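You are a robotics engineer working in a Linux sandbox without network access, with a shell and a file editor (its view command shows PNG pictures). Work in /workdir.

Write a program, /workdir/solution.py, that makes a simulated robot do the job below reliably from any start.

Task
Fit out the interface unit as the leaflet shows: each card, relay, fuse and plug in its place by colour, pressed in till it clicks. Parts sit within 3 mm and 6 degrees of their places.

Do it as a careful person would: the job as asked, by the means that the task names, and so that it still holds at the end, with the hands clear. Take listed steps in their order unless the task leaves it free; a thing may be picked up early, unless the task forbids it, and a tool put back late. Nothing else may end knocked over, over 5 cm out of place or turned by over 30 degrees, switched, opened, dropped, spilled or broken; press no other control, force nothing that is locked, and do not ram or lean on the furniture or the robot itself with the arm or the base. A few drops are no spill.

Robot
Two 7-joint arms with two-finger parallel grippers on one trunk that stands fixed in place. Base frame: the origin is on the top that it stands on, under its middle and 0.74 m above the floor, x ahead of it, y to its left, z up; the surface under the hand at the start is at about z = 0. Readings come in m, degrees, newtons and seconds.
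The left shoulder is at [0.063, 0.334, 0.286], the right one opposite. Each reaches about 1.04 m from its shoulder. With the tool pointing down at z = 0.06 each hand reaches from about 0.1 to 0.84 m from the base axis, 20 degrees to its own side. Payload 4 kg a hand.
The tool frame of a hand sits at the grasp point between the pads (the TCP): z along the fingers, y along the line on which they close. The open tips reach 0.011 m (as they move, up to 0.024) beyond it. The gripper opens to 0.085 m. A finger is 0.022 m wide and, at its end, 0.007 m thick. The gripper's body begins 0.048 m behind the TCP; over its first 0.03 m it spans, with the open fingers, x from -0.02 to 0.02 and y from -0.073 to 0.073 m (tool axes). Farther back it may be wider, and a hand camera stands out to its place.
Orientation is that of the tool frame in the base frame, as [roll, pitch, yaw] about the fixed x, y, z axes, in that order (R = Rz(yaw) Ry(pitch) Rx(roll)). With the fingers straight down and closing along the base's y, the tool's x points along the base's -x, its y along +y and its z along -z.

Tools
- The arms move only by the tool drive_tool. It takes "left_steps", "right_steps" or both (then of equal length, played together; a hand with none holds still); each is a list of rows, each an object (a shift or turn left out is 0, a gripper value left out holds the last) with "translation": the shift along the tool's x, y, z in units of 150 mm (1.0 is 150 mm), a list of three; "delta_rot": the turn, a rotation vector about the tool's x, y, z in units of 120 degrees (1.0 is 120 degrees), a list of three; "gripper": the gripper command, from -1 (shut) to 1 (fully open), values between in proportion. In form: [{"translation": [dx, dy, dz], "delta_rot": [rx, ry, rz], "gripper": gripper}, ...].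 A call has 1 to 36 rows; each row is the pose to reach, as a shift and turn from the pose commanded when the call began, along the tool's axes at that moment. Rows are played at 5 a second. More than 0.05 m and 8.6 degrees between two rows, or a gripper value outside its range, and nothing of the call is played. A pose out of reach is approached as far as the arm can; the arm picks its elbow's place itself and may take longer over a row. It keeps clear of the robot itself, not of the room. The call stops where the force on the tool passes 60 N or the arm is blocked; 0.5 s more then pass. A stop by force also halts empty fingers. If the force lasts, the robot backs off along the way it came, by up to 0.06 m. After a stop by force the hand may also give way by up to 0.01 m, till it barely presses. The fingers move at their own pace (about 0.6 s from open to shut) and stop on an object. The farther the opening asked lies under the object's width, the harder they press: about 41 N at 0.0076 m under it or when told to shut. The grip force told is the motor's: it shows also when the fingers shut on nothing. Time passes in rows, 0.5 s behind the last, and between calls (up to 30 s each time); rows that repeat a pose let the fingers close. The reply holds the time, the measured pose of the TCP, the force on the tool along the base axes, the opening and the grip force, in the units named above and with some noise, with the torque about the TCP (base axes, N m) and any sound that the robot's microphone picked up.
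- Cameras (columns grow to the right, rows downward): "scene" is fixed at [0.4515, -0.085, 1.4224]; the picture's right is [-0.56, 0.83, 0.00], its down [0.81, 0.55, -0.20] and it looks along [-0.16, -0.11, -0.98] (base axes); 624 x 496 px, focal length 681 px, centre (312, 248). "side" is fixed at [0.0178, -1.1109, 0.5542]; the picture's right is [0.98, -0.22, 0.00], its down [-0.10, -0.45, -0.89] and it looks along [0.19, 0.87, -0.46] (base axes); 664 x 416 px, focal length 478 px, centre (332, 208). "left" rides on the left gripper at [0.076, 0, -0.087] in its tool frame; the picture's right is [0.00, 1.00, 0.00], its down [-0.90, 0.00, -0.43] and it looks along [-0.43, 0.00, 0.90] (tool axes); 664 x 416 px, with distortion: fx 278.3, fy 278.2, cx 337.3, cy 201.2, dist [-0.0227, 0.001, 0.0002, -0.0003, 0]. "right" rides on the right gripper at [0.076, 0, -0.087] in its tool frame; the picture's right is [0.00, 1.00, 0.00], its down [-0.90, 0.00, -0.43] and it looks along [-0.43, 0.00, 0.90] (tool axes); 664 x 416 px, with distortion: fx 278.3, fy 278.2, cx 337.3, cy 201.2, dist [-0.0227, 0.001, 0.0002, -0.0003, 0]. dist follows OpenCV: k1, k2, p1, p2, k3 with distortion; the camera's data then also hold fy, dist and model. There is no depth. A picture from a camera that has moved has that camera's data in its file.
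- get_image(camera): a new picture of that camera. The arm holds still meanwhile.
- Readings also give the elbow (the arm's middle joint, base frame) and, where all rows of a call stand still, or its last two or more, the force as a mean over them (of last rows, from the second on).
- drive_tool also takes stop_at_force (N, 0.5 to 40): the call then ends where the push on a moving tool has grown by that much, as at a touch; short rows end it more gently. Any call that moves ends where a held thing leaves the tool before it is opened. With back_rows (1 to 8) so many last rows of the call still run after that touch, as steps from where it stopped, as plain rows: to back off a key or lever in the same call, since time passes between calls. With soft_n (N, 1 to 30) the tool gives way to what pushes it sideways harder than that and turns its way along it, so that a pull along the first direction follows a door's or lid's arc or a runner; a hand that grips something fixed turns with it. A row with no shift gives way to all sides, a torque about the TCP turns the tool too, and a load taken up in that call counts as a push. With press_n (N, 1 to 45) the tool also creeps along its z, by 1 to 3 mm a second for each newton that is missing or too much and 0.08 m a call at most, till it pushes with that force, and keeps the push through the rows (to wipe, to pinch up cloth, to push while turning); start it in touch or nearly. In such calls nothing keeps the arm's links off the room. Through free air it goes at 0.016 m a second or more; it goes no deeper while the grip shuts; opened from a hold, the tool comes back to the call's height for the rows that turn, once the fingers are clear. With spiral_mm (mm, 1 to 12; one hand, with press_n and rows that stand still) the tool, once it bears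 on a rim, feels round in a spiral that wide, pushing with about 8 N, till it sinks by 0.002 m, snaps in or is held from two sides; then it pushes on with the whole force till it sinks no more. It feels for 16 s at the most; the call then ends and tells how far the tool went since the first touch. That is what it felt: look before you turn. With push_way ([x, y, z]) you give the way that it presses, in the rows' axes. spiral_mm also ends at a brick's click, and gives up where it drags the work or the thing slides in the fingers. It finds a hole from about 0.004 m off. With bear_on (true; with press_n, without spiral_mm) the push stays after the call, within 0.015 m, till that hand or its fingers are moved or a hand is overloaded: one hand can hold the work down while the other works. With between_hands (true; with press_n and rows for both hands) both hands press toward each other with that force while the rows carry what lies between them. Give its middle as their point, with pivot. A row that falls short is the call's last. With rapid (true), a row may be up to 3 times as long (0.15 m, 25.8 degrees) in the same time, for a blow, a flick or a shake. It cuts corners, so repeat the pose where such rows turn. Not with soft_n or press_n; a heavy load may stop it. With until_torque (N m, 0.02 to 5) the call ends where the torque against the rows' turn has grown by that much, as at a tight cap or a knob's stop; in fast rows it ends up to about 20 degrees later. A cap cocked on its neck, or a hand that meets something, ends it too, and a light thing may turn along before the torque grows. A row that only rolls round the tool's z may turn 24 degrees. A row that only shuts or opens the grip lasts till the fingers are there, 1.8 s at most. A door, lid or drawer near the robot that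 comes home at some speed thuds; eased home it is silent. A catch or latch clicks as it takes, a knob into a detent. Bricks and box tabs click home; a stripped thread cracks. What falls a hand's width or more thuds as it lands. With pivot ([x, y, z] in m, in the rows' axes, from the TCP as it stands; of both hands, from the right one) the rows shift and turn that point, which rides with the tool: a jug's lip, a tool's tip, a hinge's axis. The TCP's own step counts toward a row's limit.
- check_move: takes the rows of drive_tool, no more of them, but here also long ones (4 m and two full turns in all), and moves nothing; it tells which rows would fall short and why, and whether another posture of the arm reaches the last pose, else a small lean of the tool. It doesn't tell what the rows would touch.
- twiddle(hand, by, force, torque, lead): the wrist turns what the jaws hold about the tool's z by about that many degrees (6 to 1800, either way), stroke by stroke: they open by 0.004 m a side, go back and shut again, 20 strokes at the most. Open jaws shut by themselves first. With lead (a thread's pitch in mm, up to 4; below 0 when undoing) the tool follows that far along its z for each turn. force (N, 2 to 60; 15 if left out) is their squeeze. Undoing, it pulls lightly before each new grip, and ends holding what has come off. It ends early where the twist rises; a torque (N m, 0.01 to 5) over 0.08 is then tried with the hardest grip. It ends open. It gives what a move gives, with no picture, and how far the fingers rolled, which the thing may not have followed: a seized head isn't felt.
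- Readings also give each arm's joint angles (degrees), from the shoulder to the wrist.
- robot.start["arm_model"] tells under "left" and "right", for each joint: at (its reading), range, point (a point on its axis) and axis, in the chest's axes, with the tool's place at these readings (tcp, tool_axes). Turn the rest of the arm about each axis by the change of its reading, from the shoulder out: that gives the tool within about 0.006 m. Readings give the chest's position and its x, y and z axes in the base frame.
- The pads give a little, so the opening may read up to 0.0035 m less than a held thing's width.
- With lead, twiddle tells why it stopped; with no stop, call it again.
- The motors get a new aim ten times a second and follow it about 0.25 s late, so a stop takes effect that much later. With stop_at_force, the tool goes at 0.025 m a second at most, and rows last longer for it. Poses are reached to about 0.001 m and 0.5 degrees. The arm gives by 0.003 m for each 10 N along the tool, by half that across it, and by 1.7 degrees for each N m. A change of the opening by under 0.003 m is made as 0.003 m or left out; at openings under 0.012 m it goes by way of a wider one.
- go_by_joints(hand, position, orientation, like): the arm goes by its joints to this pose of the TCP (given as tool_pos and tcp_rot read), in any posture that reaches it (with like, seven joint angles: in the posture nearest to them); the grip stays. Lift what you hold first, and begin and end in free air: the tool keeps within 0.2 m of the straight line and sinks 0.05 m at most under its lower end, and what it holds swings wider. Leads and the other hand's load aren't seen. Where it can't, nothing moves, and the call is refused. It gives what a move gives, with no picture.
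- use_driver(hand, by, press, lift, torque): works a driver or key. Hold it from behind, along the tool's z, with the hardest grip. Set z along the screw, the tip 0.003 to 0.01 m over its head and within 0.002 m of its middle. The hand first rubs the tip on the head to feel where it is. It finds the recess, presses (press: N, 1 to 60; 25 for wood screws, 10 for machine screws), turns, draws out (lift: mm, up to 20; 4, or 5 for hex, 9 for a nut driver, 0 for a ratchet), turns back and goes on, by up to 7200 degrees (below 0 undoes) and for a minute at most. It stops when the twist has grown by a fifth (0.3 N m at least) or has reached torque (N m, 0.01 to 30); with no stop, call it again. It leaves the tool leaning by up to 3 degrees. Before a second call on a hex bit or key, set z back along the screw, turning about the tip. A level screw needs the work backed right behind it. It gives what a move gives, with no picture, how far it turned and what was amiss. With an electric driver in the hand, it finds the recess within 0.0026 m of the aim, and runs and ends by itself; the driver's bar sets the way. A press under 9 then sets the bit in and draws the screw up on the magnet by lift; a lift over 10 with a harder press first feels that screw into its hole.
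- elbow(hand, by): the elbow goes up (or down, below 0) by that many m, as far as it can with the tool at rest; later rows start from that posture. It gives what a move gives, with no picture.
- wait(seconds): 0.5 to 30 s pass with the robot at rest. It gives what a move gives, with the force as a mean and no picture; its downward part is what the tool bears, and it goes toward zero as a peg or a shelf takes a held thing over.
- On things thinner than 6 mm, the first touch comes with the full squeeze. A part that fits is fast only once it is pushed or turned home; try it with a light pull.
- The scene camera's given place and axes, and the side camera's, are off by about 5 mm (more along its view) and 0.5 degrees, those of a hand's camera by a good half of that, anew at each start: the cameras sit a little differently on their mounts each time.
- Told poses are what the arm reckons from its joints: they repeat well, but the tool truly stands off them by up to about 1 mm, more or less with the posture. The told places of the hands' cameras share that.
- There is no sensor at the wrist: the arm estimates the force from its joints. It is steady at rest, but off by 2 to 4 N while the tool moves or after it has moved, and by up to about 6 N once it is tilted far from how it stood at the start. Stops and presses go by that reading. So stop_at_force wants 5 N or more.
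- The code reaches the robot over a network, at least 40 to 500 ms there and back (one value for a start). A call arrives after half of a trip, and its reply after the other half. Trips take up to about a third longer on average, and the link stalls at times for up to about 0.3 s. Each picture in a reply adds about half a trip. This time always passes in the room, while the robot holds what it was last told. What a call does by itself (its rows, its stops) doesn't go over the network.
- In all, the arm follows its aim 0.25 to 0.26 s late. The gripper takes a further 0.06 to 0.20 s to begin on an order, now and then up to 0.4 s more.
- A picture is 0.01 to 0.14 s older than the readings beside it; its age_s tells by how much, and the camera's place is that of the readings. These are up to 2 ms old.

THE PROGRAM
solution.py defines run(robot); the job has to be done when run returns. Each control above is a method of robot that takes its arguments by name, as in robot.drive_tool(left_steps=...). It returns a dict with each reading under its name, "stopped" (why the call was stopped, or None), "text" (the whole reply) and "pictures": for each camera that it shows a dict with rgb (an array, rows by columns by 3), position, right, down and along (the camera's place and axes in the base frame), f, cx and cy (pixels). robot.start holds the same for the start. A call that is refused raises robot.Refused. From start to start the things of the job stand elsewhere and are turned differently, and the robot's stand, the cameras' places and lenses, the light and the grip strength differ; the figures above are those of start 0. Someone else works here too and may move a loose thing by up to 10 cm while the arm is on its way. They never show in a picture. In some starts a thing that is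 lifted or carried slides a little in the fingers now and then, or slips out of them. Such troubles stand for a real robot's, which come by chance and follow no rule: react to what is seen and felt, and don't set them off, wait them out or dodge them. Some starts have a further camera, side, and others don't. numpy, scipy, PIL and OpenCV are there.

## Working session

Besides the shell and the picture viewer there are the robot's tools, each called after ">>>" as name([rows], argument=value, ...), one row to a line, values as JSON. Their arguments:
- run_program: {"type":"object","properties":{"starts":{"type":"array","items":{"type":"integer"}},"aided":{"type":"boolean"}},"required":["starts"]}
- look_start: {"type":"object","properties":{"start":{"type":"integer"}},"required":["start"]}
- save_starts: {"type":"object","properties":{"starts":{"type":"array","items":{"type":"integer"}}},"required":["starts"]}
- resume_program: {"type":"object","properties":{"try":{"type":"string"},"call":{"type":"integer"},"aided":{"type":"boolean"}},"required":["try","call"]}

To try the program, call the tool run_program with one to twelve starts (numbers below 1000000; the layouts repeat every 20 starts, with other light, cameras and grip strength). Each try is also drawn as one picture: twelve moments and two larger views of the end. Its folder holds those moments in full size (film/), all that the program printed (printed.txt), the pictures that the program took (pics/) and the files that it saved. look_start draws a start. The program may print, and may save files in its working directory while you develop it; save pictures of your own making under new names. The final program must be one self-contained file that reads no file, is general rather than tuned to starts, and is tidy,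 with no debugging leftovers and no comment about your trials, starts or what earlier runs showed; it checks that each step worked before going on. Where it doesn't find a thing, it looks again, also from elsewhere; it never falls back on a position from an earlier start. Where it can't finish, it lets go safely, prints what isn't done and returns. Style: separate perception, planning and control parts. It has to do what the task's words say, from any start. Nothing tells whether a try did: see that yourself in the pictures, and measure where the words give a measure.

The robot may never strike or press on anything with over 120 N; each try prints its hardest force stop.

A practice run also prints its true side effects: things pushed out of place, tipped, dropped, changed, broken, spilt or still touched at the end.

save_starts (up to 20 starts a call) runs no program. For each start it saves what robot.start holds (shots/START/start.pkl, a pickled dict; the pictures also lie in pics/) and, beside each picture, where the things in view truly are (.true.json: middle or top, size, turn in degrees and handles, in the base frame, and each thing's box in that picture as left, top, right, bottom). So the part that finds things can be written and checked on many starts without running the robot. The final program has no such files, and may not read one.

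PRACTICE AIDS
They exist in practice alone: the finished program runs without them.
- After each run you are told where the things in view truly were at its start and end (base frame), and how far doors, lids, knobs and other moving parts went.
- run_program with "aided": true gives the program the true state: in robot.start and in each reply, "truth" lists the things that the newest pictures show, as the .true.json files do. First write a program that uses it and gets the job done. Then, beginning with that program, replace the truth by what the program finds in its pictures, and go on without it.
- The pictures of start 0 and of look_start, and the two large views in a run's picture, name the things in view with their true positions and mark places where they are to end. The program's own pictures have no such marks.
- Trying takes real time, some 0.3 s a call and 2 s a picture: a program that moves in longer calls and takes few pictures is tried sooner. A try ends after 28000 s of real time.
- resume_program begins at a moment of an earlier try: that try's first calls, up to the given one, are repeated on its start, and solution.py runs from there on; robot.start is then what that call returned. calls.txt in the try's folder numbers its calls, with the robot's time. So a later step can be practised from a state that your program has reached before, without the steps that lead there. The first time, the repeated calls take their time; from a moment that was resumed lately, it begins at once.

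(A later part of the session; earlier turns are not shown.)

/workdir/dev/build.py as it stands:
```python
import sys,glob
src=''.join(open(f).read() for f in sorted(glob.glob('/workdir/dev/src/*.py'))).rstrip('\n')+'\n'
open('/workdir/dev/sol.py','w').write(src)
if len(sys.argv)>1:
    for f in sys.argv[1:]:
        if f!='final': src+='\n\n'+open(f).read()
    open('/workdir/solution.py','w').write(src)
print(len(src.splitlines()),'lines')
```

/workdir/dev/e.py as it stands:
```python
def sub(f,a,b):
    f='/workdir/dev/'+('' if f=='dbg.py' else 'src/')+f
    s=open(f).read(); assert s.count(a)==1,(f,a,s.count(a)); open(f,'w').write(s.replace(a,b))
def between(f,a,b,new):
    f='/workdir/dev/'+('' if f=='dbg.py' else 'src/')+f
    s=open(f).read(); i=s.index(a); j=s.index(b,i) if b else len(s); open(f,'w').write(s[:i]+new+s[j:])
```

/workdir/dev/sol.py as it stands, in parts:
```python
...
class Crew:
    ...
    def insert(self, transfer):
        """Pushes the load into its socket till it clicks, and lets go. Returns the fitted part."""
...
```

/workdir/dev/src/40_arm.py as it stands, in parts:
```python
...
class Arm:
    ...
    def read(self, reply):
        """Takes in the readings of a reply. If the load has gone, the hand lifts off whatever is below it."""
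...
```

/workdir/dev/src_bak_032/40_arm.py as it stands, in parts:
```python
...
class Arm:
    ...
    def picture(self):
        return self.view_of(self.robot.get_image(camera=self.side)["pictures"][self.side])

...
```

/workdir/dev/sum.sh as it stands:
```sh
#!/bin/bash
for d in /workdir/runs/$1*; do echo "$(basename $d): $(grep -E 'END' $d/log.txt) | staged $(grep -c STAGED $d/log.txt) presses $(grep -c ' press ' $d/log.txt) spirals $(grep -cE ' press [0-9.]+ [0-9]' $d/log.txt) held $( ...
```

>>> run_program(starts=[120,121,122,123,124,125,126,127,132,134])

```text
start 120: the program ran to its end; ended at 15 s after 6 calls; force stops 0; side effects: none; picture: runs/033_start120/film.png
truly, at the start (base frame, m): red plug-in card middle [0.176, -0.005, 0.067], turned -100.0 degrees; white plug-in card middle [0.163, -0.084, 0.067], turned -100.0 degrees; yellow plug-in card middle [0.19, 0.074, 0.067], turned -100.0 degrees; green plug-in card middle [0.169, -0.044, 0.067], turned -100.0 degrees; blue plug-in card middle [0.183, 0.034, 0.067], turned -100.0 degrees; orange relay middle [0.363, -0.489, 0.03], turned -86.0 degrees; purple relay middle [0.357, -0.397, 0.03], turned -86.0 degrees; purple relay middle [0.36, -0.443, 0.03], turned -86.0 degrees; orange relay middle [0.391, -0.653, 0.011], turned 77.0 degrees; pink fuse middle [0.146, -0.535, 0.005], turned 64.0 degrees; teal fuse middle [0.296, -0.448, 0.022], turned -86.0 degrees; green terminal plug middle [0.203, -0.379, 0.008], turned 142.0 degrees; green terminal plug middle [0.202, -0.488, 0.008], turned 117.0 degrees; leaflet middle [0.595, -0.299, 0.133], turned -87.0 degrees; relay holder middle [0.33, -0.468, 0.008], turned -86.0 degrees
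truly, at the end (base frame, m): red plug-in card middle [0.176, -0.005, 0.067], turned -100.0 degrees; white plug-in card middle [0.163, -0.084, 0.067], turned -100.0 degrees; yellow plug-in card middle [0.19, 0.074, 0.067], turned -100.0 degrees; green plug-in card middle [0.169, -0.044, 0.067], turned -100.0 degrees; blue plug-in card middle [0.183, 0.034, 0.067], turned -100.0 degrees; orange relay middle [0.363, -0.489, 0.03], turned -86.0 degrees; purple relay middle [0.357, -0.397, 0.03], turned -86.0 degrees; purple relay middle [0.36, -0.443, 0.03], turned -86.0 degrees; orange relay middle [0.391, -0.653, 0.011], turned 77.0 degrees; pink fuse middle [0.146, -0.535, 0.005], turned 64.0 degrees; teal fuse middle [0.296, -0.448, 0.022], turned -86.0 degrees; green terminal plug middle [0.203, -0.379, 0.008], turned 142.0 degrees; green terminal plug middle [0.202, -0.488, 0.008], turned 117.0 degrees
Not done: no part is fitted.
in picture
    picture = self.read(self.robot.get_image(camera=self.side))["pictures"][self.side]
              ~~~~~~~~~^^^^^^^^^^^^^^^^^^^^^^^^^^^^^^^^^^^^^^^^
  File "solution.py", line 1504, in read
    rotation = Rotation.from_euler("xyz", reply[f"{self.side}_tcp_rot"], degrees=True).as_matrix()
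                                          ~~~~~^^^^^^^^^^^^^^^^^^^^^^^^
KeyError: 'right_tcp_rot'

start 121: the program ran to its end; ended at 13 s after 6 calls; force stops 0; side effects: none; picture: runs/033_start121/film.png
truly, at the start (base frame, m): red plug-in card middle [0.227, 0.312, 0.067], turned -115.0 degrees; white plug-in card middle [0.193, 0.24, 0.067], turned -115.0 degrees; yellow plug-in card middle [0.261, 0.385, 0.067], turned -115.0 degrees; green plug-in card middle [0.21, 0.276, 0.067], turned -115.0 degrees; blue plug-in card middle [0.244, 0.349, 0.067], turned -115.0 degrees; orange relay middle [0.423, -0.345, 0.011], turned -78.0 degrees; purple relay middle [0.332, -0.221, 0.03], turned -90.0 degrees; purple relay middle [0.332, -0.267, 0.03], turned -90.0 degrees; orange relay middle [0.461, -0.444, 0.011], turned -103.0 degrees; pink fuse middle [0.189, -0.397, 0.005], turned 5.0 degrees; teal fuse middle [0.268, -0.267, 0.022], turned -90.0 degrees; green terminal plug middle [0.268, -0.221, 0.022], turned -90.0 degrees; green terminal plug middle [0.184, -0.266, 0.008], turned -141.0 degrees; leaflet middle [0.554, -0.055, 0.133], turned -106.0 degrees; relay holder middle [0.3, -0.29, 0.008], turned -90.0 degrees; card holder middle [0.228, 0.314, 0.02], turned -115.0 degrees
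truly, at the end (base frame, m): red plug-in card middle [0.227, 0.312, 0.067], turned -115.0 degrees; white plug-in card middle [0.193, 0.24, 0.067], turned -115.0 degrees; yellow plug-in card middle [0.261, 0.385, 0.067], turned -115.0 degrees; green plug-in card middle [0.21, 0.276, 0.067], turned -115.0 degrees; blue plug-in card middle [0.244, 0.349, 0.067], turned -115.0 degrees; orange relay middle [0.423, -0.345, 0.011], turned -78.0 degrees; purple relay middle [0.332, -0.221, 0.03], turned -90.0 degrees; purple relay middle [0.332, -0.267, 0.03], turned -90.0 degrees; orange relay middle [0.461, -0.444, 0.011], turned -103.0 degrees; pink fuse middle [0.189, -0.397, 0.005], turned 5.0 degrees; teal fuse middle [0.268, -0.267, 0.022], turned -90.0 degrees; green terminal plug middle [0.268, -0.221, 0.022], turned -90.0 degrees; green terminal plug middle [0.184, -0.266, 0.008], turned -141.0 degrees
Not done: no part is fitted.
in picture
    picture = self.read(self.robot.get_image(camera=self.side))["pictures"][self.side]
              ~~~~~~~~~^^^^^^^^^^^^^^^^^^^^^^^^^^^^^^^^^^^^^^^^
  File "solution.py", line 1504, in read
    rotation = Rotation.from_euler("xyz", reply[f"{self.side}_tcp_rot"], degrees=True).as_matrix()
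                                          ~~~~~^^^^^^^^^^^^^^^^^^^^^^^^
KeyError: 'right_tcp_rot'

start 122: the program ran to its end; ended at 16 s after 8 calls; force stops 0; side effects: none; picture: runs/033_start122/film.png
truly, at the start (base frame, m): red plug-in card middle [0.258, 0.354, 0.067], turned -96.0 degrees; white plug-in card middle [0.25, 0.275, 0.067], turned -96.0 degrees; yellow plug-in card middle [0.267, 0.434, 0.067], turned -96.0 degrees; green plug-in card middle [0.254, 0.314, 0.067], turned -96.0 degrees; blue plug-in card middle [0.262, 0.394, 0.067], turned -96.0 degrees; orange relay middle [0.332, -0.299, 0.03], turned -90.0 degrees; purple relay middle [0.332, -0.207, 0.03], turned -90.0 degrees; purple relay middle [0.332, -0.253, 0.03], turned -90.0 degrees; orange relay middle [0.428, -0.26, 0.011], turned 60.0 degrees; pink fuse middle [0.205, -0.428, 0.005], turned 40.0 degrees; teal fuse middle [0.203, -0.238, 0.005], turned 1.0 degrees; green terminal plug middle [0.268, -0.207, 0.022], turned -90.0 degrees; green terminal plug middle [0.14, -0.247, 0.008], turned 10.0 degrees; leaflet middle [0.569, -0.119, 0.133], turned -90.0 degrees; relay holder middle [0.3, -0.276, 0.008], turned -90.0 degrees; card holder middle [0.258, 0.356, 0.02], turned -96.0 degrees
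truly, at the end (base frame, m): red plug-in card middle [0.258, 0.354, 0.067], turned -96.0 degrees; white plug-in card middle [0.25, 0.275, 0.067], turned -96.0 degrees; yellow plug-in card middle [0.267, 0.434, 0.067], turned -96.0 degrees; green plug-in card middle [0.254, 0.314, 0.067], turned -96.0 degrees; blue plug-in card middle [0.262, 0.394, 0.067], turned -96.0 degrees; orange relay middle [0.332, -0.299, 0.03], turned -90.0 degrees; purple relay middle [0.332, -0.207, 0.03], turned -90.0 degrees; purple relay middle [0.332, -0.253, 0.03], turned -90.0 degrees; orange relay middle [0.428, -0.26, 0.011], turned 60.0 degrees; pink fuse middle [0.205, -0.428, 0.005], turned 40.0 degrees; teal fuse middle [0.203, -0.238, 0.005], turned 1.0 degrees; green terminal plug middle [0.268, -0.207, 0.022], turned -90.0 degrees; green terminal plug middle [0.14, -0.247, 0.008], turned 10.0 degrees
Not done: no part is fitted.
in picture
    picture = self.read(self.robot.get_image(camera=self.side))["pictures"][self.side]
              ~~~~~~~~~^^^^^^^^^^^^^^^^^^^^^^^^^^^^^^^^^^^^^^^^
  File "solution.py", line 1504, in read
    rotation = Rotation.from_euler("xyz", reply[f"{self.side}_tcp_rot"], degrees=True).as_matrix()
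                                          ~~~~~^^^^^^^^^^^^^^^^^^^^^^^^
KeyError: 'right_tcp_rot'

start 123: the program ran to its end; ended at 12 s after 6 calls; force stops 0; side effects: none; picture: runs/033_start123/film.png
truly, at the start (base frame, m): red plug-in card middle [0.355, 0.546, 0.067], turned -86.0 degrees; white plug-in card middle [0.361, 0.466, 0.067], turned -86.0 degrees; yellow plug-in card middle [0.35, 0.626, 0.067], turned -86.0 degrees; green plug-in card middle [0.358, 0.506, 0.067], turned -86.0 degrees; blue plug-in card middle [0.352, 0.586, 0.067], turned -86.0 degrees; orange relay middle [0.332, -0.113, 0.03], turned -90.0 degrees; purple relay middle [0.399, -0.02, 0.011], turned -149.0 degrees; purple relay middle [0.332, -0.067, 0.03], turned -90.0 degrees; orange relay middle [0.337, -0.203, 0.011], turned 158.0 degrees; pink fuse middle [0.131, -0.204, 0.005], turned -148.0 degrees; teal fuse middle [0.131, -0.017, 0.005], turned -50.0 degrees; green terminal plug middle [0.181, 0.101, 0.008], turned -177.0 degrees; green terminal plug middle [0.101, -0.095, 0.008], turned 137.0 degrees; leaflet middle [0.581, -0.003, 0.133], turned -91.0 degrees; card holder middle [0.355, 0.548, 0.02], turned -86.0 degrees; relay holder middle [0.3, -0.09, 0.008], turned -90.0 degrees
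truly, at the end (base frame, m): red plug-in card middle [0.355, 0.546, 0.067], turned -86.0 degrees; white plug-in card middle [0.361, 0.466, 0.067], turned -86.0 degrees; yellow plug-in card middle [0.35, 0.626, 0.067], turned -86.0 degrees; green plug-in card middle [0.358, 0.506, 0.067], turned -86.0 degrees; blue plug-in card middle [0.352, 0.586, 0.067], turned -86.0 degrees; orange relay middle [0.332, -0.113, 0.03], turned -90.0 degrees; purple relay middle [0.399, -0.02, 0.011], turned -149.0 degrees; purple relay middle [0.332, -0.067, 0.03], turned -90.0 degrees; orange relay middle [0.337, -0.203, 0.011], turned 158.0 degrees; pink fuse middle [0.131, -0.204, 0.005], turned -148.0 degrees; teal fuse middle [0.131, -0.017, 0.005], turned -50.0 degrees; green terminal plug middle [0.181, 0.101, 0.008], turned -177.0 degrees; green terminal plug middle [0.101, -0.095, 0.008], turned 137.0 degrees
Not done: no part is fitted.
in picture
    picture = self.read(self.robot.get_image(camera=self.side))["pictures"][self.side]
              ~~~~~~~~~^^^^^^^^^^^^^^^^^^^^^^^^^^^^^^^^^^^^^^^^
  File "solution.py", line 1504, in read
    rotation = Rotation.from_euler("xyz", reply[f"{self.side}_tcp_rot"], degrees=True).as_matrix()
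                                          ~~~~~^^^^^^^^^^^^^^^^^^^^^^^^
KeyError: 'right_tcp_rot'

start 124: the program ran to its end; ended at 16 s after 7 calls; force stops 0; side effects: none; picture: runs/033_start124/film.png
truly, at the start (base frame, m): red plug-in card middle [0.214, 0.557, 0.067], turned -59.0 degrees; white plug-in card middle [0.255, 0.488, 0.067], turned -59.0 degrees; yellow plug-in card middle [0.173, 0.625, 0.067], turned -59.0 degrees; green plug-in card middle [0.235, 0.523, 0.067], turned -59.0 degrees; blue plug-in card middle [0.193, 0.591, 0.067], turned -59.0 degrees; orange relay middle [0.401, -0.091, 0.011], turned 72.0 degrees; purple relay middle [0.42, 0.002, 0.011], turned 76.0 degrees; purple relay middle [0.332, -0.067, 0.03], turned -90.0 degrees; orange relay middle [0.24, -0.288, 0.011], turned 100.0 degrees; pink fuse middle [0.218, -0.157, 0.005], turned 147.0 degrees; teal fuse middle [0.268, -0.067, 0.022], turned -90.0 degrees; green terminal plug middle [0.121, 0.088, 0.008], turned 70.0 degrees; green terminal plug middle [0.268, -0.113, 0.022], turned -90.0 degrees; leaflet middle [0.573, 0.059, 0.133], turned -93.0 degrees; card holder middle [0.213, 0.558, 0.02], turned -59.0 degrees; relay holder middle [0.3, -0.09, 0.008], turned -90.0 degrees
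truly, at the end (base frame, m): red plug-in card middle [0.214, 0.557, 0.067], turned -59.0 degrees; white plug-in card middle [0.255, 0.488, 0.067], turned -59.0 degrees; yellow plug-in card middle [0.173, 0.625, 0.067], turned -59.0 degrees; green plug-in card middle [0.235, 0.523, 0.067], turned -59.0 degrees; blue plug-in card middle [0.193, 0.591, 0.067], turned -59.0 degrees; orange relay middle [0.401, -0.091, 0.011], turned 72.0 degrees; purple relay middle [0.42, 0.002, 0.011], turned 76.0 degrees; purple relay middle [0.332, -0.067, 0.03], turned -90.0 degrees; orange relay middle [0.24, -0.288, 0.011], turned 100.0 degrees; pink fuse middle [0.218, -0.157, 0.005], turned 147.0 degrees; teal fuse middle [0.268, -0.067, 0.022], turned -90.0 degrees; green terminal plug middle [0.121, 0.088, 0.008], turned 70.0 degrees; green terminal plug middle [0.268, -0.113, 0.022], turned -90.0 degrees
Not done: no part is fitted.
in picture
    picture = self.read(self.robot.get_image(camera=self.side))["pictures"][self.side]
              ~~~~~~~~~^^^^^^^^^^^^^^^^^^^^^^^^^^^^^^^^^^^^^^^^
  File "solution.py", line 1504, in read
    rotation = Rotation.from_euler("xyz", reply[f"{self.side}_tcp_rot"], degrees=True).as_matrix()
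                                          ~~~~~^^^^^^^^^^^^^^^^^^^^^^^^
KeyError: 'right_tcp_rot'

start 125: the program ran to its end; ended at 9 s after 5 calls; force stops 0; side effects: none; picture: runs/033_start125/film.png
truly, at the start (base frame, m): red plug-in card middle [0.431, 0.428, 0.067], turned -87.0 degrees; white plug-in card middle [0.435, 0.349, 0.067], turned -87.0 degrees; yellow plug-in card middle [0.426, 0.508, 0.067], turned -87.0 degrees; green plug-in card middle [0.433, 0.388, 0.067], turned -87.0 degrees; blue plug-in card middle [0.428, 0.468, 0.067], turned -87.0 degrees; orange relay middle [0.407, -0.206, 0.011], turned -165.0 degrees; purple relay middle [0.237, -0.102, 0.03], turned -76.0 degrees; purple relay middle [0.395, -0.114, 0.011], turned -97.0 degrees; orange relay middle [0.368, -0.318, 0.011], turned -75.0 degrees; pink fuse middle [0.208, -0.252, 0.022], turned -76.0 degrees; teal fuse middle [0.186, -0.162, 0.022], turned -76.0 degrees; green terminal plug middle [0.175, -0.118, 0.022], turned -76.0 degrees; green terminal plug middle [0.197, -0.207, 0.022], turned -76.0 degrees; leaflet middle [0.574, -0.095, 0.133], turned -89.0 degrees; card holder middle [0.431, 0.43, 0.02], turned -87.0 degrees; relay holder middle [0.223, -0.177, 0.008], turned -76.0 degrees
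truly, at the end (base frame, m): red plug-in card middle [0.431, 0.428, 0.067], turned -87.0 degrees; white plug-in card middle [0.435, 0.349, 0.067], turned -87.0 degrees; yellow plug-in card middle [0.426, 0.508, 0.067], turned -87.0 degrees; green plug-in card middle [0.433, 0.388, 0.067], turned -87.0 degrees; blue plug-in card middle [0.428, 0.468, 0.067], turned -87.0 degrees; orange relay middle [0.407, -0.206, 0.011], turned -165.0 degrees; purple relay middle [0.237, -0.102, 0.03], turned -76.0 degrees; purple relay middle [0.395, -0.114, 0.011], turned -97.0 degrees; orange relay middle [0.368, -0.318, 0.011], turned -75.0 degrees; pink fuse middle [0.208, -0.252, 0.022], turned -76.0 degrees; teal fuse middle [0.186, -0.162, 0.022], turned -76.0 degrees; green terminal plug middle [0.175, -0.118, 0.022], turned -76.0 degrees; green terminal plug middle [0.197, -0.207, 0.022], turned -76.0 degrees
Not done: no part is fitted.
in picture
    picture = self.read(self.robot.get_image(camera=self.side))["pictures"][self.side]
              ~~~~~~~~~^^^^^^^^^^^^^^^^^^^^^^^^^^^^^^^^^^^^^^^^
  File "solution.py", line 1504, in read
    rotation = Rotation.from_euler("xyz", reply[f"{self.side}_tcp_rot"], degrees=True).as_matrix()
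                                          ~~~~~^^^^^^^^^^^^^^^^^^^^^^^^
KeyError: 'right_tcp_rot'

start 126: the program ran to its end; ended at 10 s after 5 calls; force stops 0; side effects: none; picture: runs/033_start126/film.png
truly, at the start (base frame, m): red plug-in card middle [0.334, 0.45, 0.067], turned -109.0 degrees; white plug-in card middle [0.307, 0.374, 0.067], turned -109.0 degrees; yellow plug-in card middle [0.36, 0.525, 0.067], turned -109.0 degrees; green plug-in card middle [0.32, 0.412, 0.067], turned -109.0 degrees; blue plug-in card middle [0.347, 0.488, 0.067], turned -109.0 degrees; orange relay middle [0.447, -0.215, 0.011], turned -42.0 degrees; purple relay middle [0.144, -0.084, 0.03], turned -58.0 degrees; purple relay middle [0.33, -0.073, 0.011], turned -58.0 degrees; orange relay middle [0.339, -0.273, 0.011], turned -24.0 degrees; pink fuse middle [0.163, -0.235, 0.022], turned -58.0 degrees; teal fuse middle [0.114, -0.157, 0.022], turned -58.0 degrees; green terminal plug middle [0.09, -0.118, 0.022], turned -58.0 degrees; green terminal plug middle [0.138, -0.196, 0.022], turned -58.0 degrees; leaflet middle [0.543, 0.079, 0.133], turned -95.0 degrees; card holder middle [0.334, 0.451, 0.02], turned -109.0 degrees; relay holder middle [0.153, -0.159, 0.008], turned -58.0 degrees
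truly, at the end (base frame, m): red plug-in card middle [0.334, 0.45, 0.067], turned -109.0 degrees; white plug-in card middle [0.307, 0.374, 0.067], turned -109.0 degrees; yellow plug-in card middle [0.36, 0.525, 0.067], turned -109.0 degrees; green plug-in card middle [0.32, 0.412, 0.067], turned -109.0 degrees; blue plug-in card middle [0.347, 0.488, 0.067], turned -109.0 degrees; orange relay middle [0.447, -0.215, 0.011], turned -42.0 degrees; purple relay middle [0.144, -0.084, 0.03], turned -58.0 degrees; purple relay middle [0.33, -0.073, 0.011], turned -58.0 degrees; orange relay middle [0.339, -0.273, 0.011], turned -24.0 degrees; pink fuse middle [0.163, -0.235, 0.022], turned -58.0 degrees; teal fuse middle [0.114, -0.157, 0.022], turned -58.0 degrees; green terminal plug middle [0.09, -0.118, 0.022], turned -58.0 degrees; green terminal plug middle [0.138, -0.196, 0.022], turned -58.0 degrees
Not done: no part is fitted.
in picture
    picture = self.read(self.robot.get_image(camera=self.side))["pictures"][self.side]
              ~~~~~~~~~^^^^^^^^^^^^^^^^^^^^^^^^^^^^^^^^^^^^^^^^
  File "solution.py", line 1504, in read
    rotation = Rotation.from_euler("xyz", reply[f"{self.side}_tcp_rot"], degrees=True).as_matrix()
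                                          ~~~~~^^^^^^^^^^^^^^^^^^^^^^^^
KeyError: 'right_tcp_rot'

start 127: the program ran to its end; ended at 17 s after 7 calls; force stops 0; side effects: none; picture: runs/033_start127/film.png
truly, at the start (base frame, m): red plug-in card middle [0.204, 0.124, 0.067], turned -115.0 degrees; white plug-in card middle [0.17, 0.051, 0.067], turned -115.0 degrees; yellow plug-in card middle [0.238, 0.196, 0.067], turned -115.0 degrees; green plug-in card middle [0.187, 0.088, 0.067], turned -115.0 degrees; blue plug-in card middle [0.221, 0.16, 0.067], turned -115.0 degrees; orange relay middle [0.285, -0.496, 0.03], turned -120.0 degrees; purple relay middle [0.416, -0.4, 0.011], turned -85.0 degrees; purple relay middle [0.308, -0.456, 0.03], turned -120.0 degrees; orange relay middle [0.438, -0.568, 0.011], turned 42.0 degrees; pink fuse middle [0.201, -0.624, 0.005], turned -67.0 degrees; teal fuse middle [0.252, -0.425, 0.022], turned -120.0 degrees; green terminal plug middle [0.275, -0.385, 0.022], turned -120.0 degrees; green terminal plug middle [0.23, -0.465, 0.022], turned -120.0 degrees; relay holder middle [0.269, -0.461, 0.008], turned -120.0 degrees; leaflet middle [0.592, -0.322, 0.133], turned -93.0 degrees
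truly, at the end (base frame, m): red plug-in card middle [0.204, 0.124, 0.067], turned -115.0 degrees; white plug-in card middle [0.17, 0.051, 0.067], turned -115.0 degrees; yellow plug-in card middle [0.238, 0.196, 0.067], turned -115.0 degrees; green plug-in card middle [0.187, 0.088, 0.067], turned -115.0 degrees; blue plug-in card middle [0.221, 0.16, 0.067], turned -115.0 degrees; orange relay middle [0.285, -0.496, 0.03], turned -120.0 degrees; purple relay middle [0.416, -0.4, 0.011], turned -85.0 degrees; purple relay middle [0.308, -0.456, 0.03], turned -120.0 degrees; orange relay middle [0.438, -0.568, 0.011], turned 42.0 degrees; pink fuse middle [0.201, -0.624, 0.005], turned -67.0 degrees; teal fuse middle [0.252, -0.425, 0.022], turned -120.0 degrees; green terminal plug middle [0.275, -0.385, 0.022], turned -120.0 degrees; green terminal plug middle [0.23, -0.465, 0.022], turned -120.0 degrees
Not done: no part is fitted.
in picture
    picture = self.read(self.robot.get_image(camera=self.side))["pictures"][self.side]
              ~~~~~~~~~^^^^^^^^^^^^^^^^^^^^^^^^^^^^^^^^^^^^^^^^
  File "solution.py", line 1504, in read
    rotation = Rotation.from_euler("xyz", reply[f"{self.side}_tcp_rot"], degrees=True).as_matrix()
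                                          ~~~~~^^^^^^^^^^^^^^^^^^^^^^^^
KeyError: 'right_tcp_rot'

start 132: the program ran to its end; ended at 13 s after 6 calls; force stops 0; side effects: none; picture: runs/033_start132/film.png
truly, at the start (base frame, m): red plug-in card middle [0.261, 0.371, 0.067], turned -96.0 degrees; white plug-in card middle [0.252, 0.291, 0.067], turned -96.0 degrees; yellow plug-in card middle [0.269, 0.45, 0.067], turned -96.0 degrees; green plug-in card middle [0.257, 0.331, 0.067], turned -96.0 degrees; blue plug-in card middle [0.265, 0.411, 0.067], turned -96.0 degrees; orange relay middle [0.334, -0.293, 0.011], turned 101.0 degrees; purple relay middle [0.368, -0.159, 0.011], turned 12.0 degrees; purple relay middle [0.264, -0.169, 0.03], turned -94.0 degrees; orange relay middle [0.393, -0.258, 0.011], turned -146.0 degrees; pink fuse middle [0.168, -0.377, 0.005], turned 134.0 degrees; teal fuse middle [0.2, -0.164, 0.022], turned -94.0 degrees; green terminal plug middle [0.204, -0.118, 0.022], turned -94.0 degrees; green terminal plug middle [0.197, -0.21, 0.022], turned -94.0 degrees; leaflet middle [0.582, -0.121, 0.133], turned -90.0 degrees; card holder middle [0.261, 0.373, 0.02], turned -96.0 degrees; relay holder middle [0.23, -0.189, 0.008], turned -94.0 degrees
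truly, at the end (base frame, m): red plug-in card middle [0.261, 0.371, 0.067], turned -96.0 degrees; white plug-in card middle [0.252, 0.291, 0.067], turned -96.0 degrees; yellow plug-in card middle [0.269, 0.45, 0.067], turned -96.0 degrees; green plug-in card middle [0.257, 0.331, 0.067], turned -96.0 degrees; blue plug-in card middle [0.265, 0.411, 0.067], turned -96.0 degrees; orange relay middle [0.334, -0.293, 0.011], turned 101.0 degrees; purple relay middle [0.368, -0.159, 0.011], turned 12.0 degrees; purple relay middle [0.264, -0.169, 0.03], turned -94.0 degrees; orange relay middle [0.393, -0.258, 0.011], turned -146.0 degrees; pink fuse middle [0.168, -0.377, 0.005], turned 134.0 degrees; teal fuse middle [0.2, -0.164, 0.022], turned -94.0 degrees; green terminal plug middle [0.204, -0.118, 0.022], turned -94.0 degrees; green terminal plug middle [0.197, -0.21, 0.022], turned -94.0 degrees
Not done: no part is fitted.
in picture
    picture = self.read(self.robot.get_image(camera=self.side))["pictures"][self.side]
              ~~~~~~~~~^^^^^^^^^^^^^^^^^^^^^^^^^^^^^^^^^^^^^^^^
  File "solution.py", line 1504, in read
    rotation = Rotation.from_euler("xyz", reply[f"{self.side}_tcp_rot"], degrees=True).as_matrix()
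                                          ~~~~~^^^^^^^^^^^^^^^^^^^^^^^^
KeyError: 'right_tcp_rot'

start 134: the program ran to its end; ended at 14 s after 6 calls; force stops 0; side effects: none; picture: runs/033_start134/film.png
truly, at the start (base frame, m): red plug-in card middle [0.342, 0.464, 0.067], turned -107.0 degrees; white plug-in card middle [0.318, 0.387, 0.067], turned -107.0 degrees; yellow plug-in card middle [0.365, 0.54, 0.067], turned -107.0 degrees; green plug-in card middle [0.33, 0.425, 0.067], turned -107.0 degrees; blue plug-in card middle [0.353, 0.502, 0.067], turned -107.0 degrees; orange relay middle [0.455, -0.118, 0.011], turned 46.0 degrees; purple relay middle [0.332, -0.121, 0.03], turned -90.0 degrees; purple relay middle [0.388, -0.191, 0.011], turned -93.0 degrees; orange relay middle [0.332, -0.259, 0.03], turned -90.0 degrees; pink fuse middle [0.283, -0.368, 0.005], turned 108.0 degrees; teal fuse middle [0.268, -0.167, 0.022], turned -90.0 degrees; green terminal plug middle [0.108, 0.004, 0.008], turned 72.0 degrees; green terminal plug middle [0.198, -0.096, 0.008], turned -117.0 degrees; card holder middle [0.342, 0.465, 0.02], turned -107.0 degrees; leaflet middle [0.608, 0.029, 0.133], turned -88.0 degrees; relay holder middle [0.3, -0.19, 0.008], turned -90.0 degrees
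truly, at the end (base frame, m): red plug-in card middle [0.342, 0.464, 0.067], turned -107.0 degrees; white plug-in card middle [0.318, 0.387, 0.067], turned -107.0 degrees; yellow plug-in card middle [0.365, 0.54, 0.067], turned -107.0 degrees; green plug-in card middle [0.33, 0.425, 0.067], turned -107.0 degrees; blue plug-in card middle [0.353, 0.502, 0.067], turned -107.0 degrees; orange relay middle [0.455, -0.118, 0.011], turned 46.0 degrees; purple relay middle [0.332, -0.121, 0.03], turned -90.0 degrees; purple relay middle [0.388, -0.191, 0.011], turned -93.0 degrees; orange relay middle [0.332, -0.259, 0.03], turned -90.0 degrees; pink fuse middle [0.283, -0.368, 0.005], turned 108.0 degrees; teal fuse middle [0.268, -0.167, 0.022], turned -90.0 degrees; green terminal plug middle [0.108, 0.004, 0.008], turned 72.0 degrees; green terminal plug middle [0.198, -0.096, 0.008], turned -117.0 degrees
Not done: no part is fitted.
in picture
    picture = self.read(self.robot.get_image(camera=self.side))["pictures"][self.side]
              ~~~~~~~~~^^^^^^^^^^^^^^^^^^^^^^^^^^^^^^^^^^^^^^^^
  File "solution.py", line 1504, in read
    rotation = Rotation.from_euler("xyz", reply[f"{self.side}_tcp_rot"], degrees=True).as_matrix()
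                                          ~~~~~^^^^^^^^^^^^^^^^^^^^^^^^
KeyError: 'right_tcp_rot'
```

```bash
cd /workdir; python3 - <<'E'
import sys; sys.path.insert(0,'/workdir/dev')
from e import *
sub('40_arm.py','self.read(self.robot.get_image(camera=self.side))["pictures"]','self.robot.get_image(camera=self.side)["pictures"]')
E
python3 dev/build.py dev/dbg.py; rm -rf runs/033_*
```

```text
2090 lines
```

>>> run_program(starts=[152])

```text
start 152: the program ran to its end; ended at 673 s after 310 calls; force stops 0; side effects: none; picture: runs/034_start152/film.png
truly, at the start (base frame, m): red plug-in card middle [0.261, 0.371, 0.067], turned -96.0 degrees; white plug-in card middle [0.252, 0.291, 0.067], turned -96.0 degrees; yellow plug-in card middle [0.269, 0.45, 0.067], turned -96.0 degrees; green plug-in card middle [0.257, 0.331, 0.067], turned -96.0 degrees; blue plug-in card middle [0.265, 0.411, 0.067], turned -96.0 degrees; orange relay middle [0.334, -0.293, 0.011], turned 101.0 degrees; purple relay middle [0.368, -0.159, 0.011], turned 12.0 degrees; purple relay middle [0.264, -0.169, 0.03], turned -94.0 degrees; orange relay middle [0.393, -0.258, 0.011], turned -146.0 degrees; pink fuse middle [0.168, -0.377, 0.005], turned 134.0 degrees; teal fuse middle [0.2, -0.164, 0.022], turned -94.0 degrees; green terminal plug middle [0.204, -0.118, 0.022], turned -94.0 degrees; green terminal plug middle [0.197, -0.21, 0.022], turned -94.0 degrees; leaflet middle [0.582, -0.121, 0.133], turned -90.0 degrees; relay holder middle [0.23, -0.189, 0.008], turned -94.0 degrees; card holder middle [0.261, 0.373, 0.02], turned -96.0 degrees
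truly, at the end (base frame, m): red plug-in card middle [0.32, 0.211, 0.077], turned -90.0 degrees; white plug-in card middle [0.32, 0.185, 0.077], turned -90.0 degrees; yellow plug-in card middle [0.32, 0.16, 0.077], turned -90.0 degrees; green plug-in card middle [0.32, 0.134, 0.077], turned -90.0 degrees; blue plug-in card middle [0.32, 0.109, 0.077], turned -90.0 degrees; orange relay middle [0.354, 0.048, 0.047], turned -89.0 degrees; purple relay middle [0.354, -0.032, 0.047], turned -90.0 degrees; purple relay middle [0.354, 0.008, 0.047], turned -89.0 degrees; orange relay middle [0.354, -0.072, 0.047], turned -89.0 degrees; pink fuse middle [0.28, 0.048, 0.033], turned -90.0 degrees; teal fuse middle [0.28, 0.008, 0.033], turned -90.0 degrees; green terminal plug middle [0.28, -0.032, 0.033], turned -90.0 degrees; green terminal plug middle [0.28, -0.072, 0.033], turned -90.0 degrees
Done: every part has clicked in and shows in its place.
```

```bash
cd /workdir; ls -d runs/03[3-9]*; dev/sum.sh 03[34]_start152; grep -E "held|inplace|press" runs/*_start152/log.txt | cut -c1-150 | head -70
```

```text
runs/034_start152
034_start152:  673.3 #310 END cpu 64 rss 219 | staged 1 presses 17 spirals 1 held 14
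 185.7 #65 held red card sup 0.64 agr 0.74 seen 0.73 moved [ 0.4  0.2  0.4  0.1  0.  -0.1] truth None
 195.4 #69   press 18.0  [ -0.2   0.9 -10.6] F [-0.4, -0.4, 14.2] w 30.0 snap 
 216.8 #82 held white card sup 0.65 agr 0.38 seen 0.81 moved [ 0.2  0.3  0.4 -0.1 -0.2  0.1] truth None
 226.7 #86   press 18.0  [ 0.4  0.7 -7.8] F [-0.8, -2.9, 17.0] w 30.0 None 
 229.4 #87   press 36.0  [ 0.2  0.  -4.5] F [-2.2, -8.9, 34.3] w 30.0 snap 
 251.8 #100 held yellow card sup 0.72 agr 0.93 seen 0.59 moved [ 0.5 -0.7  0.3  0.  -0.1  0.1] truth None
 261.6 #104   press 18.0  [-0.2  0.6 -4.9] F [-5.7, -2.8, 17.2] w 30.0 None 
 264.3 #105   press 36.0  [ 0.5  0.1 -7.4] F [-9.5, -8.7, 34.5] w 30.0 snap 
 287.6 #118 held green card sup 0.62 agr 0.65 seen 0.80 moved [ 0.  -0.   0.3 -0.  -0.2  0.1] truth None
 297.3 #122   press 18.0  [  0.2   0.8 -10. ] F [-0.6, -0.4, 17.0] w 30.0 snap 
 321.8 #136 held blue card sup 0.65 agr 0.70 seen 0.78 moved [-0.1  0.6  0.  -0.1  0.6  0.2] truth None
 331.7 #140   press 18.0  [-0.1  0.5 -5.8] F [-1.8, 0.4, 16.9] w 30.0 None 
 334.4 #141   press 36.0  [ 0.5  0.5 -4.2] F [-3.7, -3.9, 34.7] w 30.0 snap 
 360.1 #155 held orange relay sup 0.63 agr 0.76 seen 0.88 moved [ 0.4 -0.   0.5  0.   0.3 -0. ] truth None
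 367.1 #159   press 18.0  [ 0.4 -0.1 -9.7] F [-3.5, -0.1, 18.1] w 27.9 snap 
 391.8 #171 held purple relay sup 0.72 agr 0.85 seen 0.72 moved [-0.   0.1  0.   0.  -0.1 -0. ] truth None
 398.9 #175   press 18.0  [ 0.3  0.8 -9. ] F [0.6, -2.2, 17.1] w 27.9 snap 
 437.7 #188 held purple relay sup 0.61 agr 1.00 seen 0.71 moved [ 0.2  0.2  0.1  0.  -0.  -0. ] truth None
 444.8 #192   press 18.0  [ 0.1 -1.4 -9. ] F [-2.6, -3.7, 16.7] w 27.9 snap 
 512.1 #223 held orange relay sup 0.71 agr 0.96 seen 0.74 moved [ 0.7 -0.3  1.2  0.   0.1 -0. ] truth None
 519.2 #227   press 18.0  [  0.2  -0.5 -10.1] F [-4.9, 3.1, 18.2] w 27.9 snap 
 553.5 #245 held pink fuse sup 0.83 agr 1.00 seen 0.85 moved [ 0.4 -0.1  0.2  0.   0.  -0. ] truth None
 560.4 #249   press 18.0  [ -0.4  -0.3 -11.6] F [0.3, -1.1, 17.2] w 30.0 snap 
 590.2 #264 held teal fuse sup 0.58 agr 0.97 seen 0.58 moved [-0.1 -0.4 -0.1  0.   0.  -0. ] truth None
 597.1 #268   press 18.0  [  0.2   0.  -12.2] F [-4.2, 3.7, 19.8] w 10.8 snap 
 617.5 #280 held green plug sup 0.56 agr 0.85 seen 0.80 moved [ 0.2 -0.8  0.1  0.  -0.  -0. ] truth None
 624.6 #284   press 18.0  [  0.4   1.  -10.8] F [-3.6, 4.2, 18.1] w 14.8 snap 
 643.7 #296 held green plug sup 0.53 agr 0.85 seen 0.79 moved [-0.1 -0.2 -0.1  0.  -0.  -0. ] truth None
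 650.9 #300   press 18.0  [-0.2 -0.4 -4. ] F [-3.9, 3.6, 17.7] w 14.8 None 
 653.8 #301   press 36.0 3 [ 0.1  0.8 -7.7] F [-1.9, -1.4, 1.1] w 14.8 snap  it sank and bears again, or is held from two sides; the commanded pose is
 661.6 #306 inplace True red card sup 0.76 agr 0.83 seen 1.00 1.1 0.3
 661.6 #306 inplace True white card sup 0.67 agr 0.73 seen 1.00 1.5 0.1
 661.6 #306 inplace True yellow card sup 0.64 agr 0.82 seen 0.79 1.3 0.1
 661.6 #306 inplace True green card sup 0.63 agr 0.77 seen 0.74 1.4 0.2
 661.6 #306 inplace True blue card sup 0.68 agr 0.82 seen 0.53 1.4 0.3
 661.6 #306 inplace True orange relay sup 0.70 agr 0.74 seen 0.67 0.7 0.5
 661.6 #306 inplace True purple relay sup 0.59 agr 0.65 seen 0.74 0.6 0.4
 661.6 #306 inplace True purple relay sup 0.60 agr 0.88 seen 0.74 0.8 0.4
 661.6 #306 inplace True orange relay sup 0.63 agr 0.87 seen 0.70 0.7 0.5
 661.6 #306 inplace False pink fuse sup 0.00 agr 0.00 seen 0.00 0.0 0.0
 661.6 #306 inplace False teal fuse sup 0.00 agr 0.00 seen 0.00 0.0 0.0
 661.6 #306 inplace False green plug sup 0.40 agr 0.00 seen 0.09 0.1 0.0
 661.6 #306 inplace False green plug sup 0.98 agr 0.00 seen 0.04 0.1 0.1
 667.0 #308 inplace True pink fuse sup 0.82 agr 1.00 seen 1.00 0.4 0.2
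 667.0 #308 inplace True teal fuse sup 0.74 agr 1.00 seen 1.00 0.4 0.3
 667.0 #308 inplace True green plug sup 0.58 agr 0.96 seen 1.00 0.3 0.1
 667.0 #308 inplace True green plug sup 0.70 agr 0.99 seen 0.90 0.2 0.4
```

```bash
cd /workdir && ls dev dev/src && wc -l dev/src/*.py solution.py && cat dev/sum.sh && cat dev/build.py && cat dev/dbg.py
```

```text
dev:
alltruth.py
b.py
build.py
c114.py
c2.py
cage.par
cal.pkl
cam.py
collect.py
d.py
dbg.py
dd.py
drops.py
e.py
exp1.py
exp2.py
exp3.py
exp4.py
exp5.py
fit0.py
h0.py
h1.py
h2.py
h3.py
h4.py
h5.py
hcard.pkl
inject.py
k.py
lib0.py
loose.pkl
m_cage.py
m_unit.py
mont.py
s112.py
sat.py
sheet.py
slides.py
sol.py
solution_016.py
src
src_bak_030
src_bak_032
sum.sh
t.py
t2.py
th.py
truth.py
ts.py
unit.par
w.py
x1.py
x2.py
x3.py

dev/src:
00_head.py
10_models.py
20_view.py
21_colour.py
22_fit.py
23_find.py
30_kin.py
32_look.py
33_grip.py
40_arm.py
41_crew.py
42_survey.py
50_job.py
   210 dev/src/00_head.py
   203 dev/src/10_models.py
    80 dev/src/20_view.py
   165 dev/src/21_colour.py
   112 dev/src/22_fit.py
   259 dev/src/23_find.py
   163 dev/src/30_kin.py
    41 dev/src/32_look.py
   230 dev/src/33_grip.py
   152 dev/src/40_arm.py
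   140 dev/src/41_crew.py
   143 dev/src/42_survey.py
    92 dev/src/50_job.py
  2090 solution.py
  4080 total
#!/bin/bash
for d in /workdir/runs/$1*; do echo "$(basename $d): $(grep -E 'END' $d/log.txt) | staged $(grep -c STAGED $d/log.txt) presses $(grep -c ' press ' $d/log.txt) spirals $(grep -cE ' press [0-9.]+ [0-9]' $d/log.txt) held $(grep -c ' held ' $d/log.txt)"; grep -E ">>>|DBGERR|Traceback|NO ROUTE|inplace False" $d/log.txt | grep -v "Done: every" | grep -v "inplace False" | cut -c1-150 | head -${2:-8}; done
import sys,glob
src=''.join(open(f).read() for f in sorted(glob.glob('/workdir/dev/src/*.py'))).rstrip('\n')+'\n'
open('/workdir/dev/sol.py','w').write(src)
if len(sys.argv)>1:
    for f in sys.argv[1:]:
        if f!='final': src+='\n\n'+open(f).read()
    open('/workdir/solution.py','w').write(src)
print(len(src.splitlines()),'lines')
# ---- debugging wrapper (development only)
import time as _t, pickle as _pk, traceback as _tb
np.set_printoptions(suppress=True, linewidth=200, precision=1)
_LOG = open('log.txt', 'w'); _ST = {'clock': 0, 'truth': [], 'n': 0, 'pic': 0}; _KEEP = []
def log(*a):
    print('%6.1f #%d' % (_ST['clock'], _ST['n']), *a, file=_LOG, flush=True)
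_print = print
def print(*a, **k):
    _print(*a, **k)
    if 'file' not in k: log('>>>', *a)
def _wrap(owner, name, after):
    old = owner[name] if isinstance(owner, dict) else getattr(owner, name)
    def new(*a, **k):
        r = old(*a, **k)
        try: after(r, *a, **k)
        except Exception: log('DBGERR', _tb.format_exc())
        return r
    if isinstance(owner, dict): owner[name] = new
    else: setattr(owner, name, new)
def _f(f): return 'sup %.2f agr %.2f seen %.2f' % (f.support, f.agreement, f.seen)
def _keep(tag, view, **k):
    views = view if isinstance(view, list) else [view]
    _KEEP.append(dict(tag=tag, n=_ST['n'], views=[dict(cam=dict(v.camera.__dict__), image=v.image, told=v.told_pose, tool=v.tool, opening=v.opening) for v in views], **k))
def _terr(name, centre):
    c = [np.array(t['centre']) * 1000 - centre for t in _ST['truth'] if t['name'].split()[0] == name.split()[0] and t['name'].split()[-1] == name.split()[-1]]
    return min(c, key=np.linalg.norm) if c else None
G = globals()
_wrap(G, 'locate_unit', lambda r, v: log('unit', _f(r), r.pose[:3, 3], '%.1f' % heading(r.pose)))
_wrap(G, 'refit_unit', lambda r, v, p: log(' refit_unit', _f(r)))
_wrap(G, 'correct_mount', lambda r, v, f: log('calibrate', r[0][:2, 3], '%.2f misfit %.2f' % (heading(r[0]), r[1]), twist_of(v[0].camera.correction), v[0].camera.gains * 100))
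_wrap(G, 'locate', lambda r, v, *a, **k: log('locate', None if r is None else (r[:2, 3], round(heading(r), 1))))
_wrap(G, 'read_leaflet', lambda r, *a: log('leaflet', r and ' '.join(c[:3] for c in r)))
_wrap(G, 'parts_in_holder', lambda r, *a: log('holder', round(heading(r[0])), [str(p) for p in r[1]]))
_wrap(G, 'cards_in_rack', lambda r, *a: log('rack', round(heading(r[0])), [(p.colour, round(heading(p.pose))) for p in r[1]]))
def _il(r, v, kind, col, place, b):
    log('identify', col, kind.name, len(v), place[:2], ['%.2f/%.2f' % (f.support, f.agreement) for f in r[:3]], r and _terr(col + ' ' + kind.name, apply(r[0].pose, kind.middle)))
    _keep('identify', v, kind=kind.name, colour=col, place=place, pose=r[0].pose if r else None)
_wrap(G, 'identify_loose', _il)
def _is(r, v, kind, col, place, b, l):
    log('stray', col, kind.name, len(v), place, ['%.2f/%.2f' % (f.support, f.agreement) for f in r[:3]], r and (_terr(col + ' ' + kind.name, apply(r[0].pose, kind.middle)), round(angles_to(r[0].pose[:3, 2], UP))))
    _keep('stray', v, kind=kind.name, colour=col, place=place, pose=r[0].pose if r else None, blockers=b.__dict__, lookalikes=l.__dict__)
_wrap(G, 'identify_stray', _is)
_wrap(G, 'spot_paint', lambda r, v, f, *a: log('spots', f, len(v), *[p.astype(int) for p in r]))
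def _state(b): return dict(unit=b.unit, holder=b.holder, rack=b.rack, leaflet=b.leaflet, parts=[(p.kind.name, p.colour, p.pose, p.loose, p.stray) for p in b.parts], fitted={n: (p.kind.name, p.colour, p.pose) for n, p in b.fitted.items()})
def _sv(r, s):
    log('SURVEYED missing', [(k.name, c) for k, c in s.bench.missing()])
    _KEEP.append(dict(tag='bench', n=_ST['n'], views=[], truth=_ST['truth'], **_state(s.bench)))
_wrap(Surveyor, 'survey', _sv)
def _rp(r, v, part, b):
    log('refit', part, _f(r), 'moved', twist_of(inverse(part.pose) @ r.pose), 'truth', _terr(str(part), apply(r.pose, part.kind.middle)))
    _keep('refit', v, kind=part.kind.name, colour=part.colour, pose=r.pose, before=part.pose, truth=_ST['truth'], loose=part.loose)
_wrap(G, 'refit_part', _rp)
def _fh(r, v, part, grip):
    pads = v.tool @ shift(z=finger_tip(v.opening) - 10)
    log('held', part, _f(r), 'moved', twist_of(inverse(pads) @ r.pose @ grip @ inverse(v.tool) @ pads), 'truth', _terr(str(part), apply(r.pose, part.kind.middle)))
    e = _terr(str(part), apply(v.tool @ inverse(grip), part.kind.middle))
    if e is not None: log('   SLIDE true', v.tool[:3, :3].T @ e, 'fit', v.tool[:3, :3].T @ (apply(r.pose, part.kind.middle) - apply(v.tool @ inverse(grip), part.kind.middle)), 'g', -10 * v.tool[2, :3])
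    _keep('held', v, kind=part.kind.name, colour=part.colour, pose=r.pose, grip=grip, source=part.pose, truth=_ST['truth'])
_wrap(G, 'fit_held', _fh)
_wrap(Crew, 'sight_unit', lambda r, s, arm, v, place: log(' sight', (inverse(arm.unit @ place) @ r @ place)[:3, 3]))
def _ch(p, parts, seat, crew, failed):
    _KEEP.append(dict(tag='bench', n=_ST['n'], views=[], truth=_ST['truth'], postures=[a.posture for a in crew.arms], seat=seat, **_state(crew.bench)))
    if p is None: return
    part = p.part
    log('== socket', len(crew.bench.fitted), part, 'STRAY' if part.stray else 'loose' if part.loose else '', p.arm.side, 'STAGED' if p.staged else '', 'cost %.1f grip %.1f w %d tilt %d/%d cam%+.1f' % (p.cost, p.grip.cost, p.grip.width, tilts(part.pose @ p.grip.pose), tilts(p.target @ p.grip.pose), (p.target @ p.grip.pose)[2, 0]), p.target[:2, 3], 'cpu %.0f' % _t.process_time())
_wrap(G, 'choose_transfer', _ch)
def _ip(r, v, part, b):
    fit = fit_upright([v], part.kind, part.pose, 1.5, 2, 1, 1, paint=part.colour, blockers=b)
    log('inplace', r, part, _f(fit), '%.1f %.1f' % difference(fit.pose, part.pose))
_wrap(G, 'is_in_place', _ip)
def _mv(r, s, pose, *a, **k):
    if not r: log('  move short', pose[:3, 3] - s.pose[:3, 3], 'ang %.1f' % difference(pose, s.pose)[1])
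_wrap(Arm, 'move', _mv)
_wrap(Crew, 'go', lambda r, s, arm, p: r or log('  NO ROUTE', arm.side, arm.posture, p))
_run = run
def run(robot):
    def hook(name):
        old = getattr(robot, name)
        def new(**k):
            _ST['n'] += 1
            side = 'left' if 'left_steps' in k or k.get('hand') == 'left' else 'right'
            before = _ST.get(side)
            try: r = old(**k)
            except robot.Refused as e: log('  REFUSED', side, str(e)[:40]); _ST['n'] -= 1; raise
            _ST['clock'] = r.get('clock', _ST['clock'])
            if r.get('truth'): _ST['truth'] = r['truth']
            if side + '_tool_pos' in r: _ST[side] = np.array(r[side + '_tool_pos']) * 1000
            for sd in ('left', 'right'):
                if sd + '_joint angles' in r: _ST[sd + 'q'] = np.array(r[sd + '_joint angles'])
            if 'press_n' in k: log('  press', k['press_n'], k.get('spiral_mm', ''), _ST[side] - before, 'F', r[side + '_wrist_force'], 'w %.1f' % (1000 * r[side + '_grip_width']), r.get('heard'), (r['stopped'] or '')[30:110])
            elif r.get('stopped') or r.get('heard'): log('  ', name, 'heard', r.get('heard'), (r['stopped'] or '')[:140])
            return r
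        setattr(robot, name, new)
    for n in ('drive_tool', 'go_by_joints', 'get_image'): hook(n)
    try: _run(robot)
    except Exception: log(_tb.format_exc()); _print(_tb.format_exc()[-400:])
    finally:
        log('END cpu %.0f rss %d' % (_t.process_time(), __import__('resource').getrusage(0).ru_maxrss / 1024)); _pk.dump(_KEEP, open('keep.pkl', 'wb'))
```

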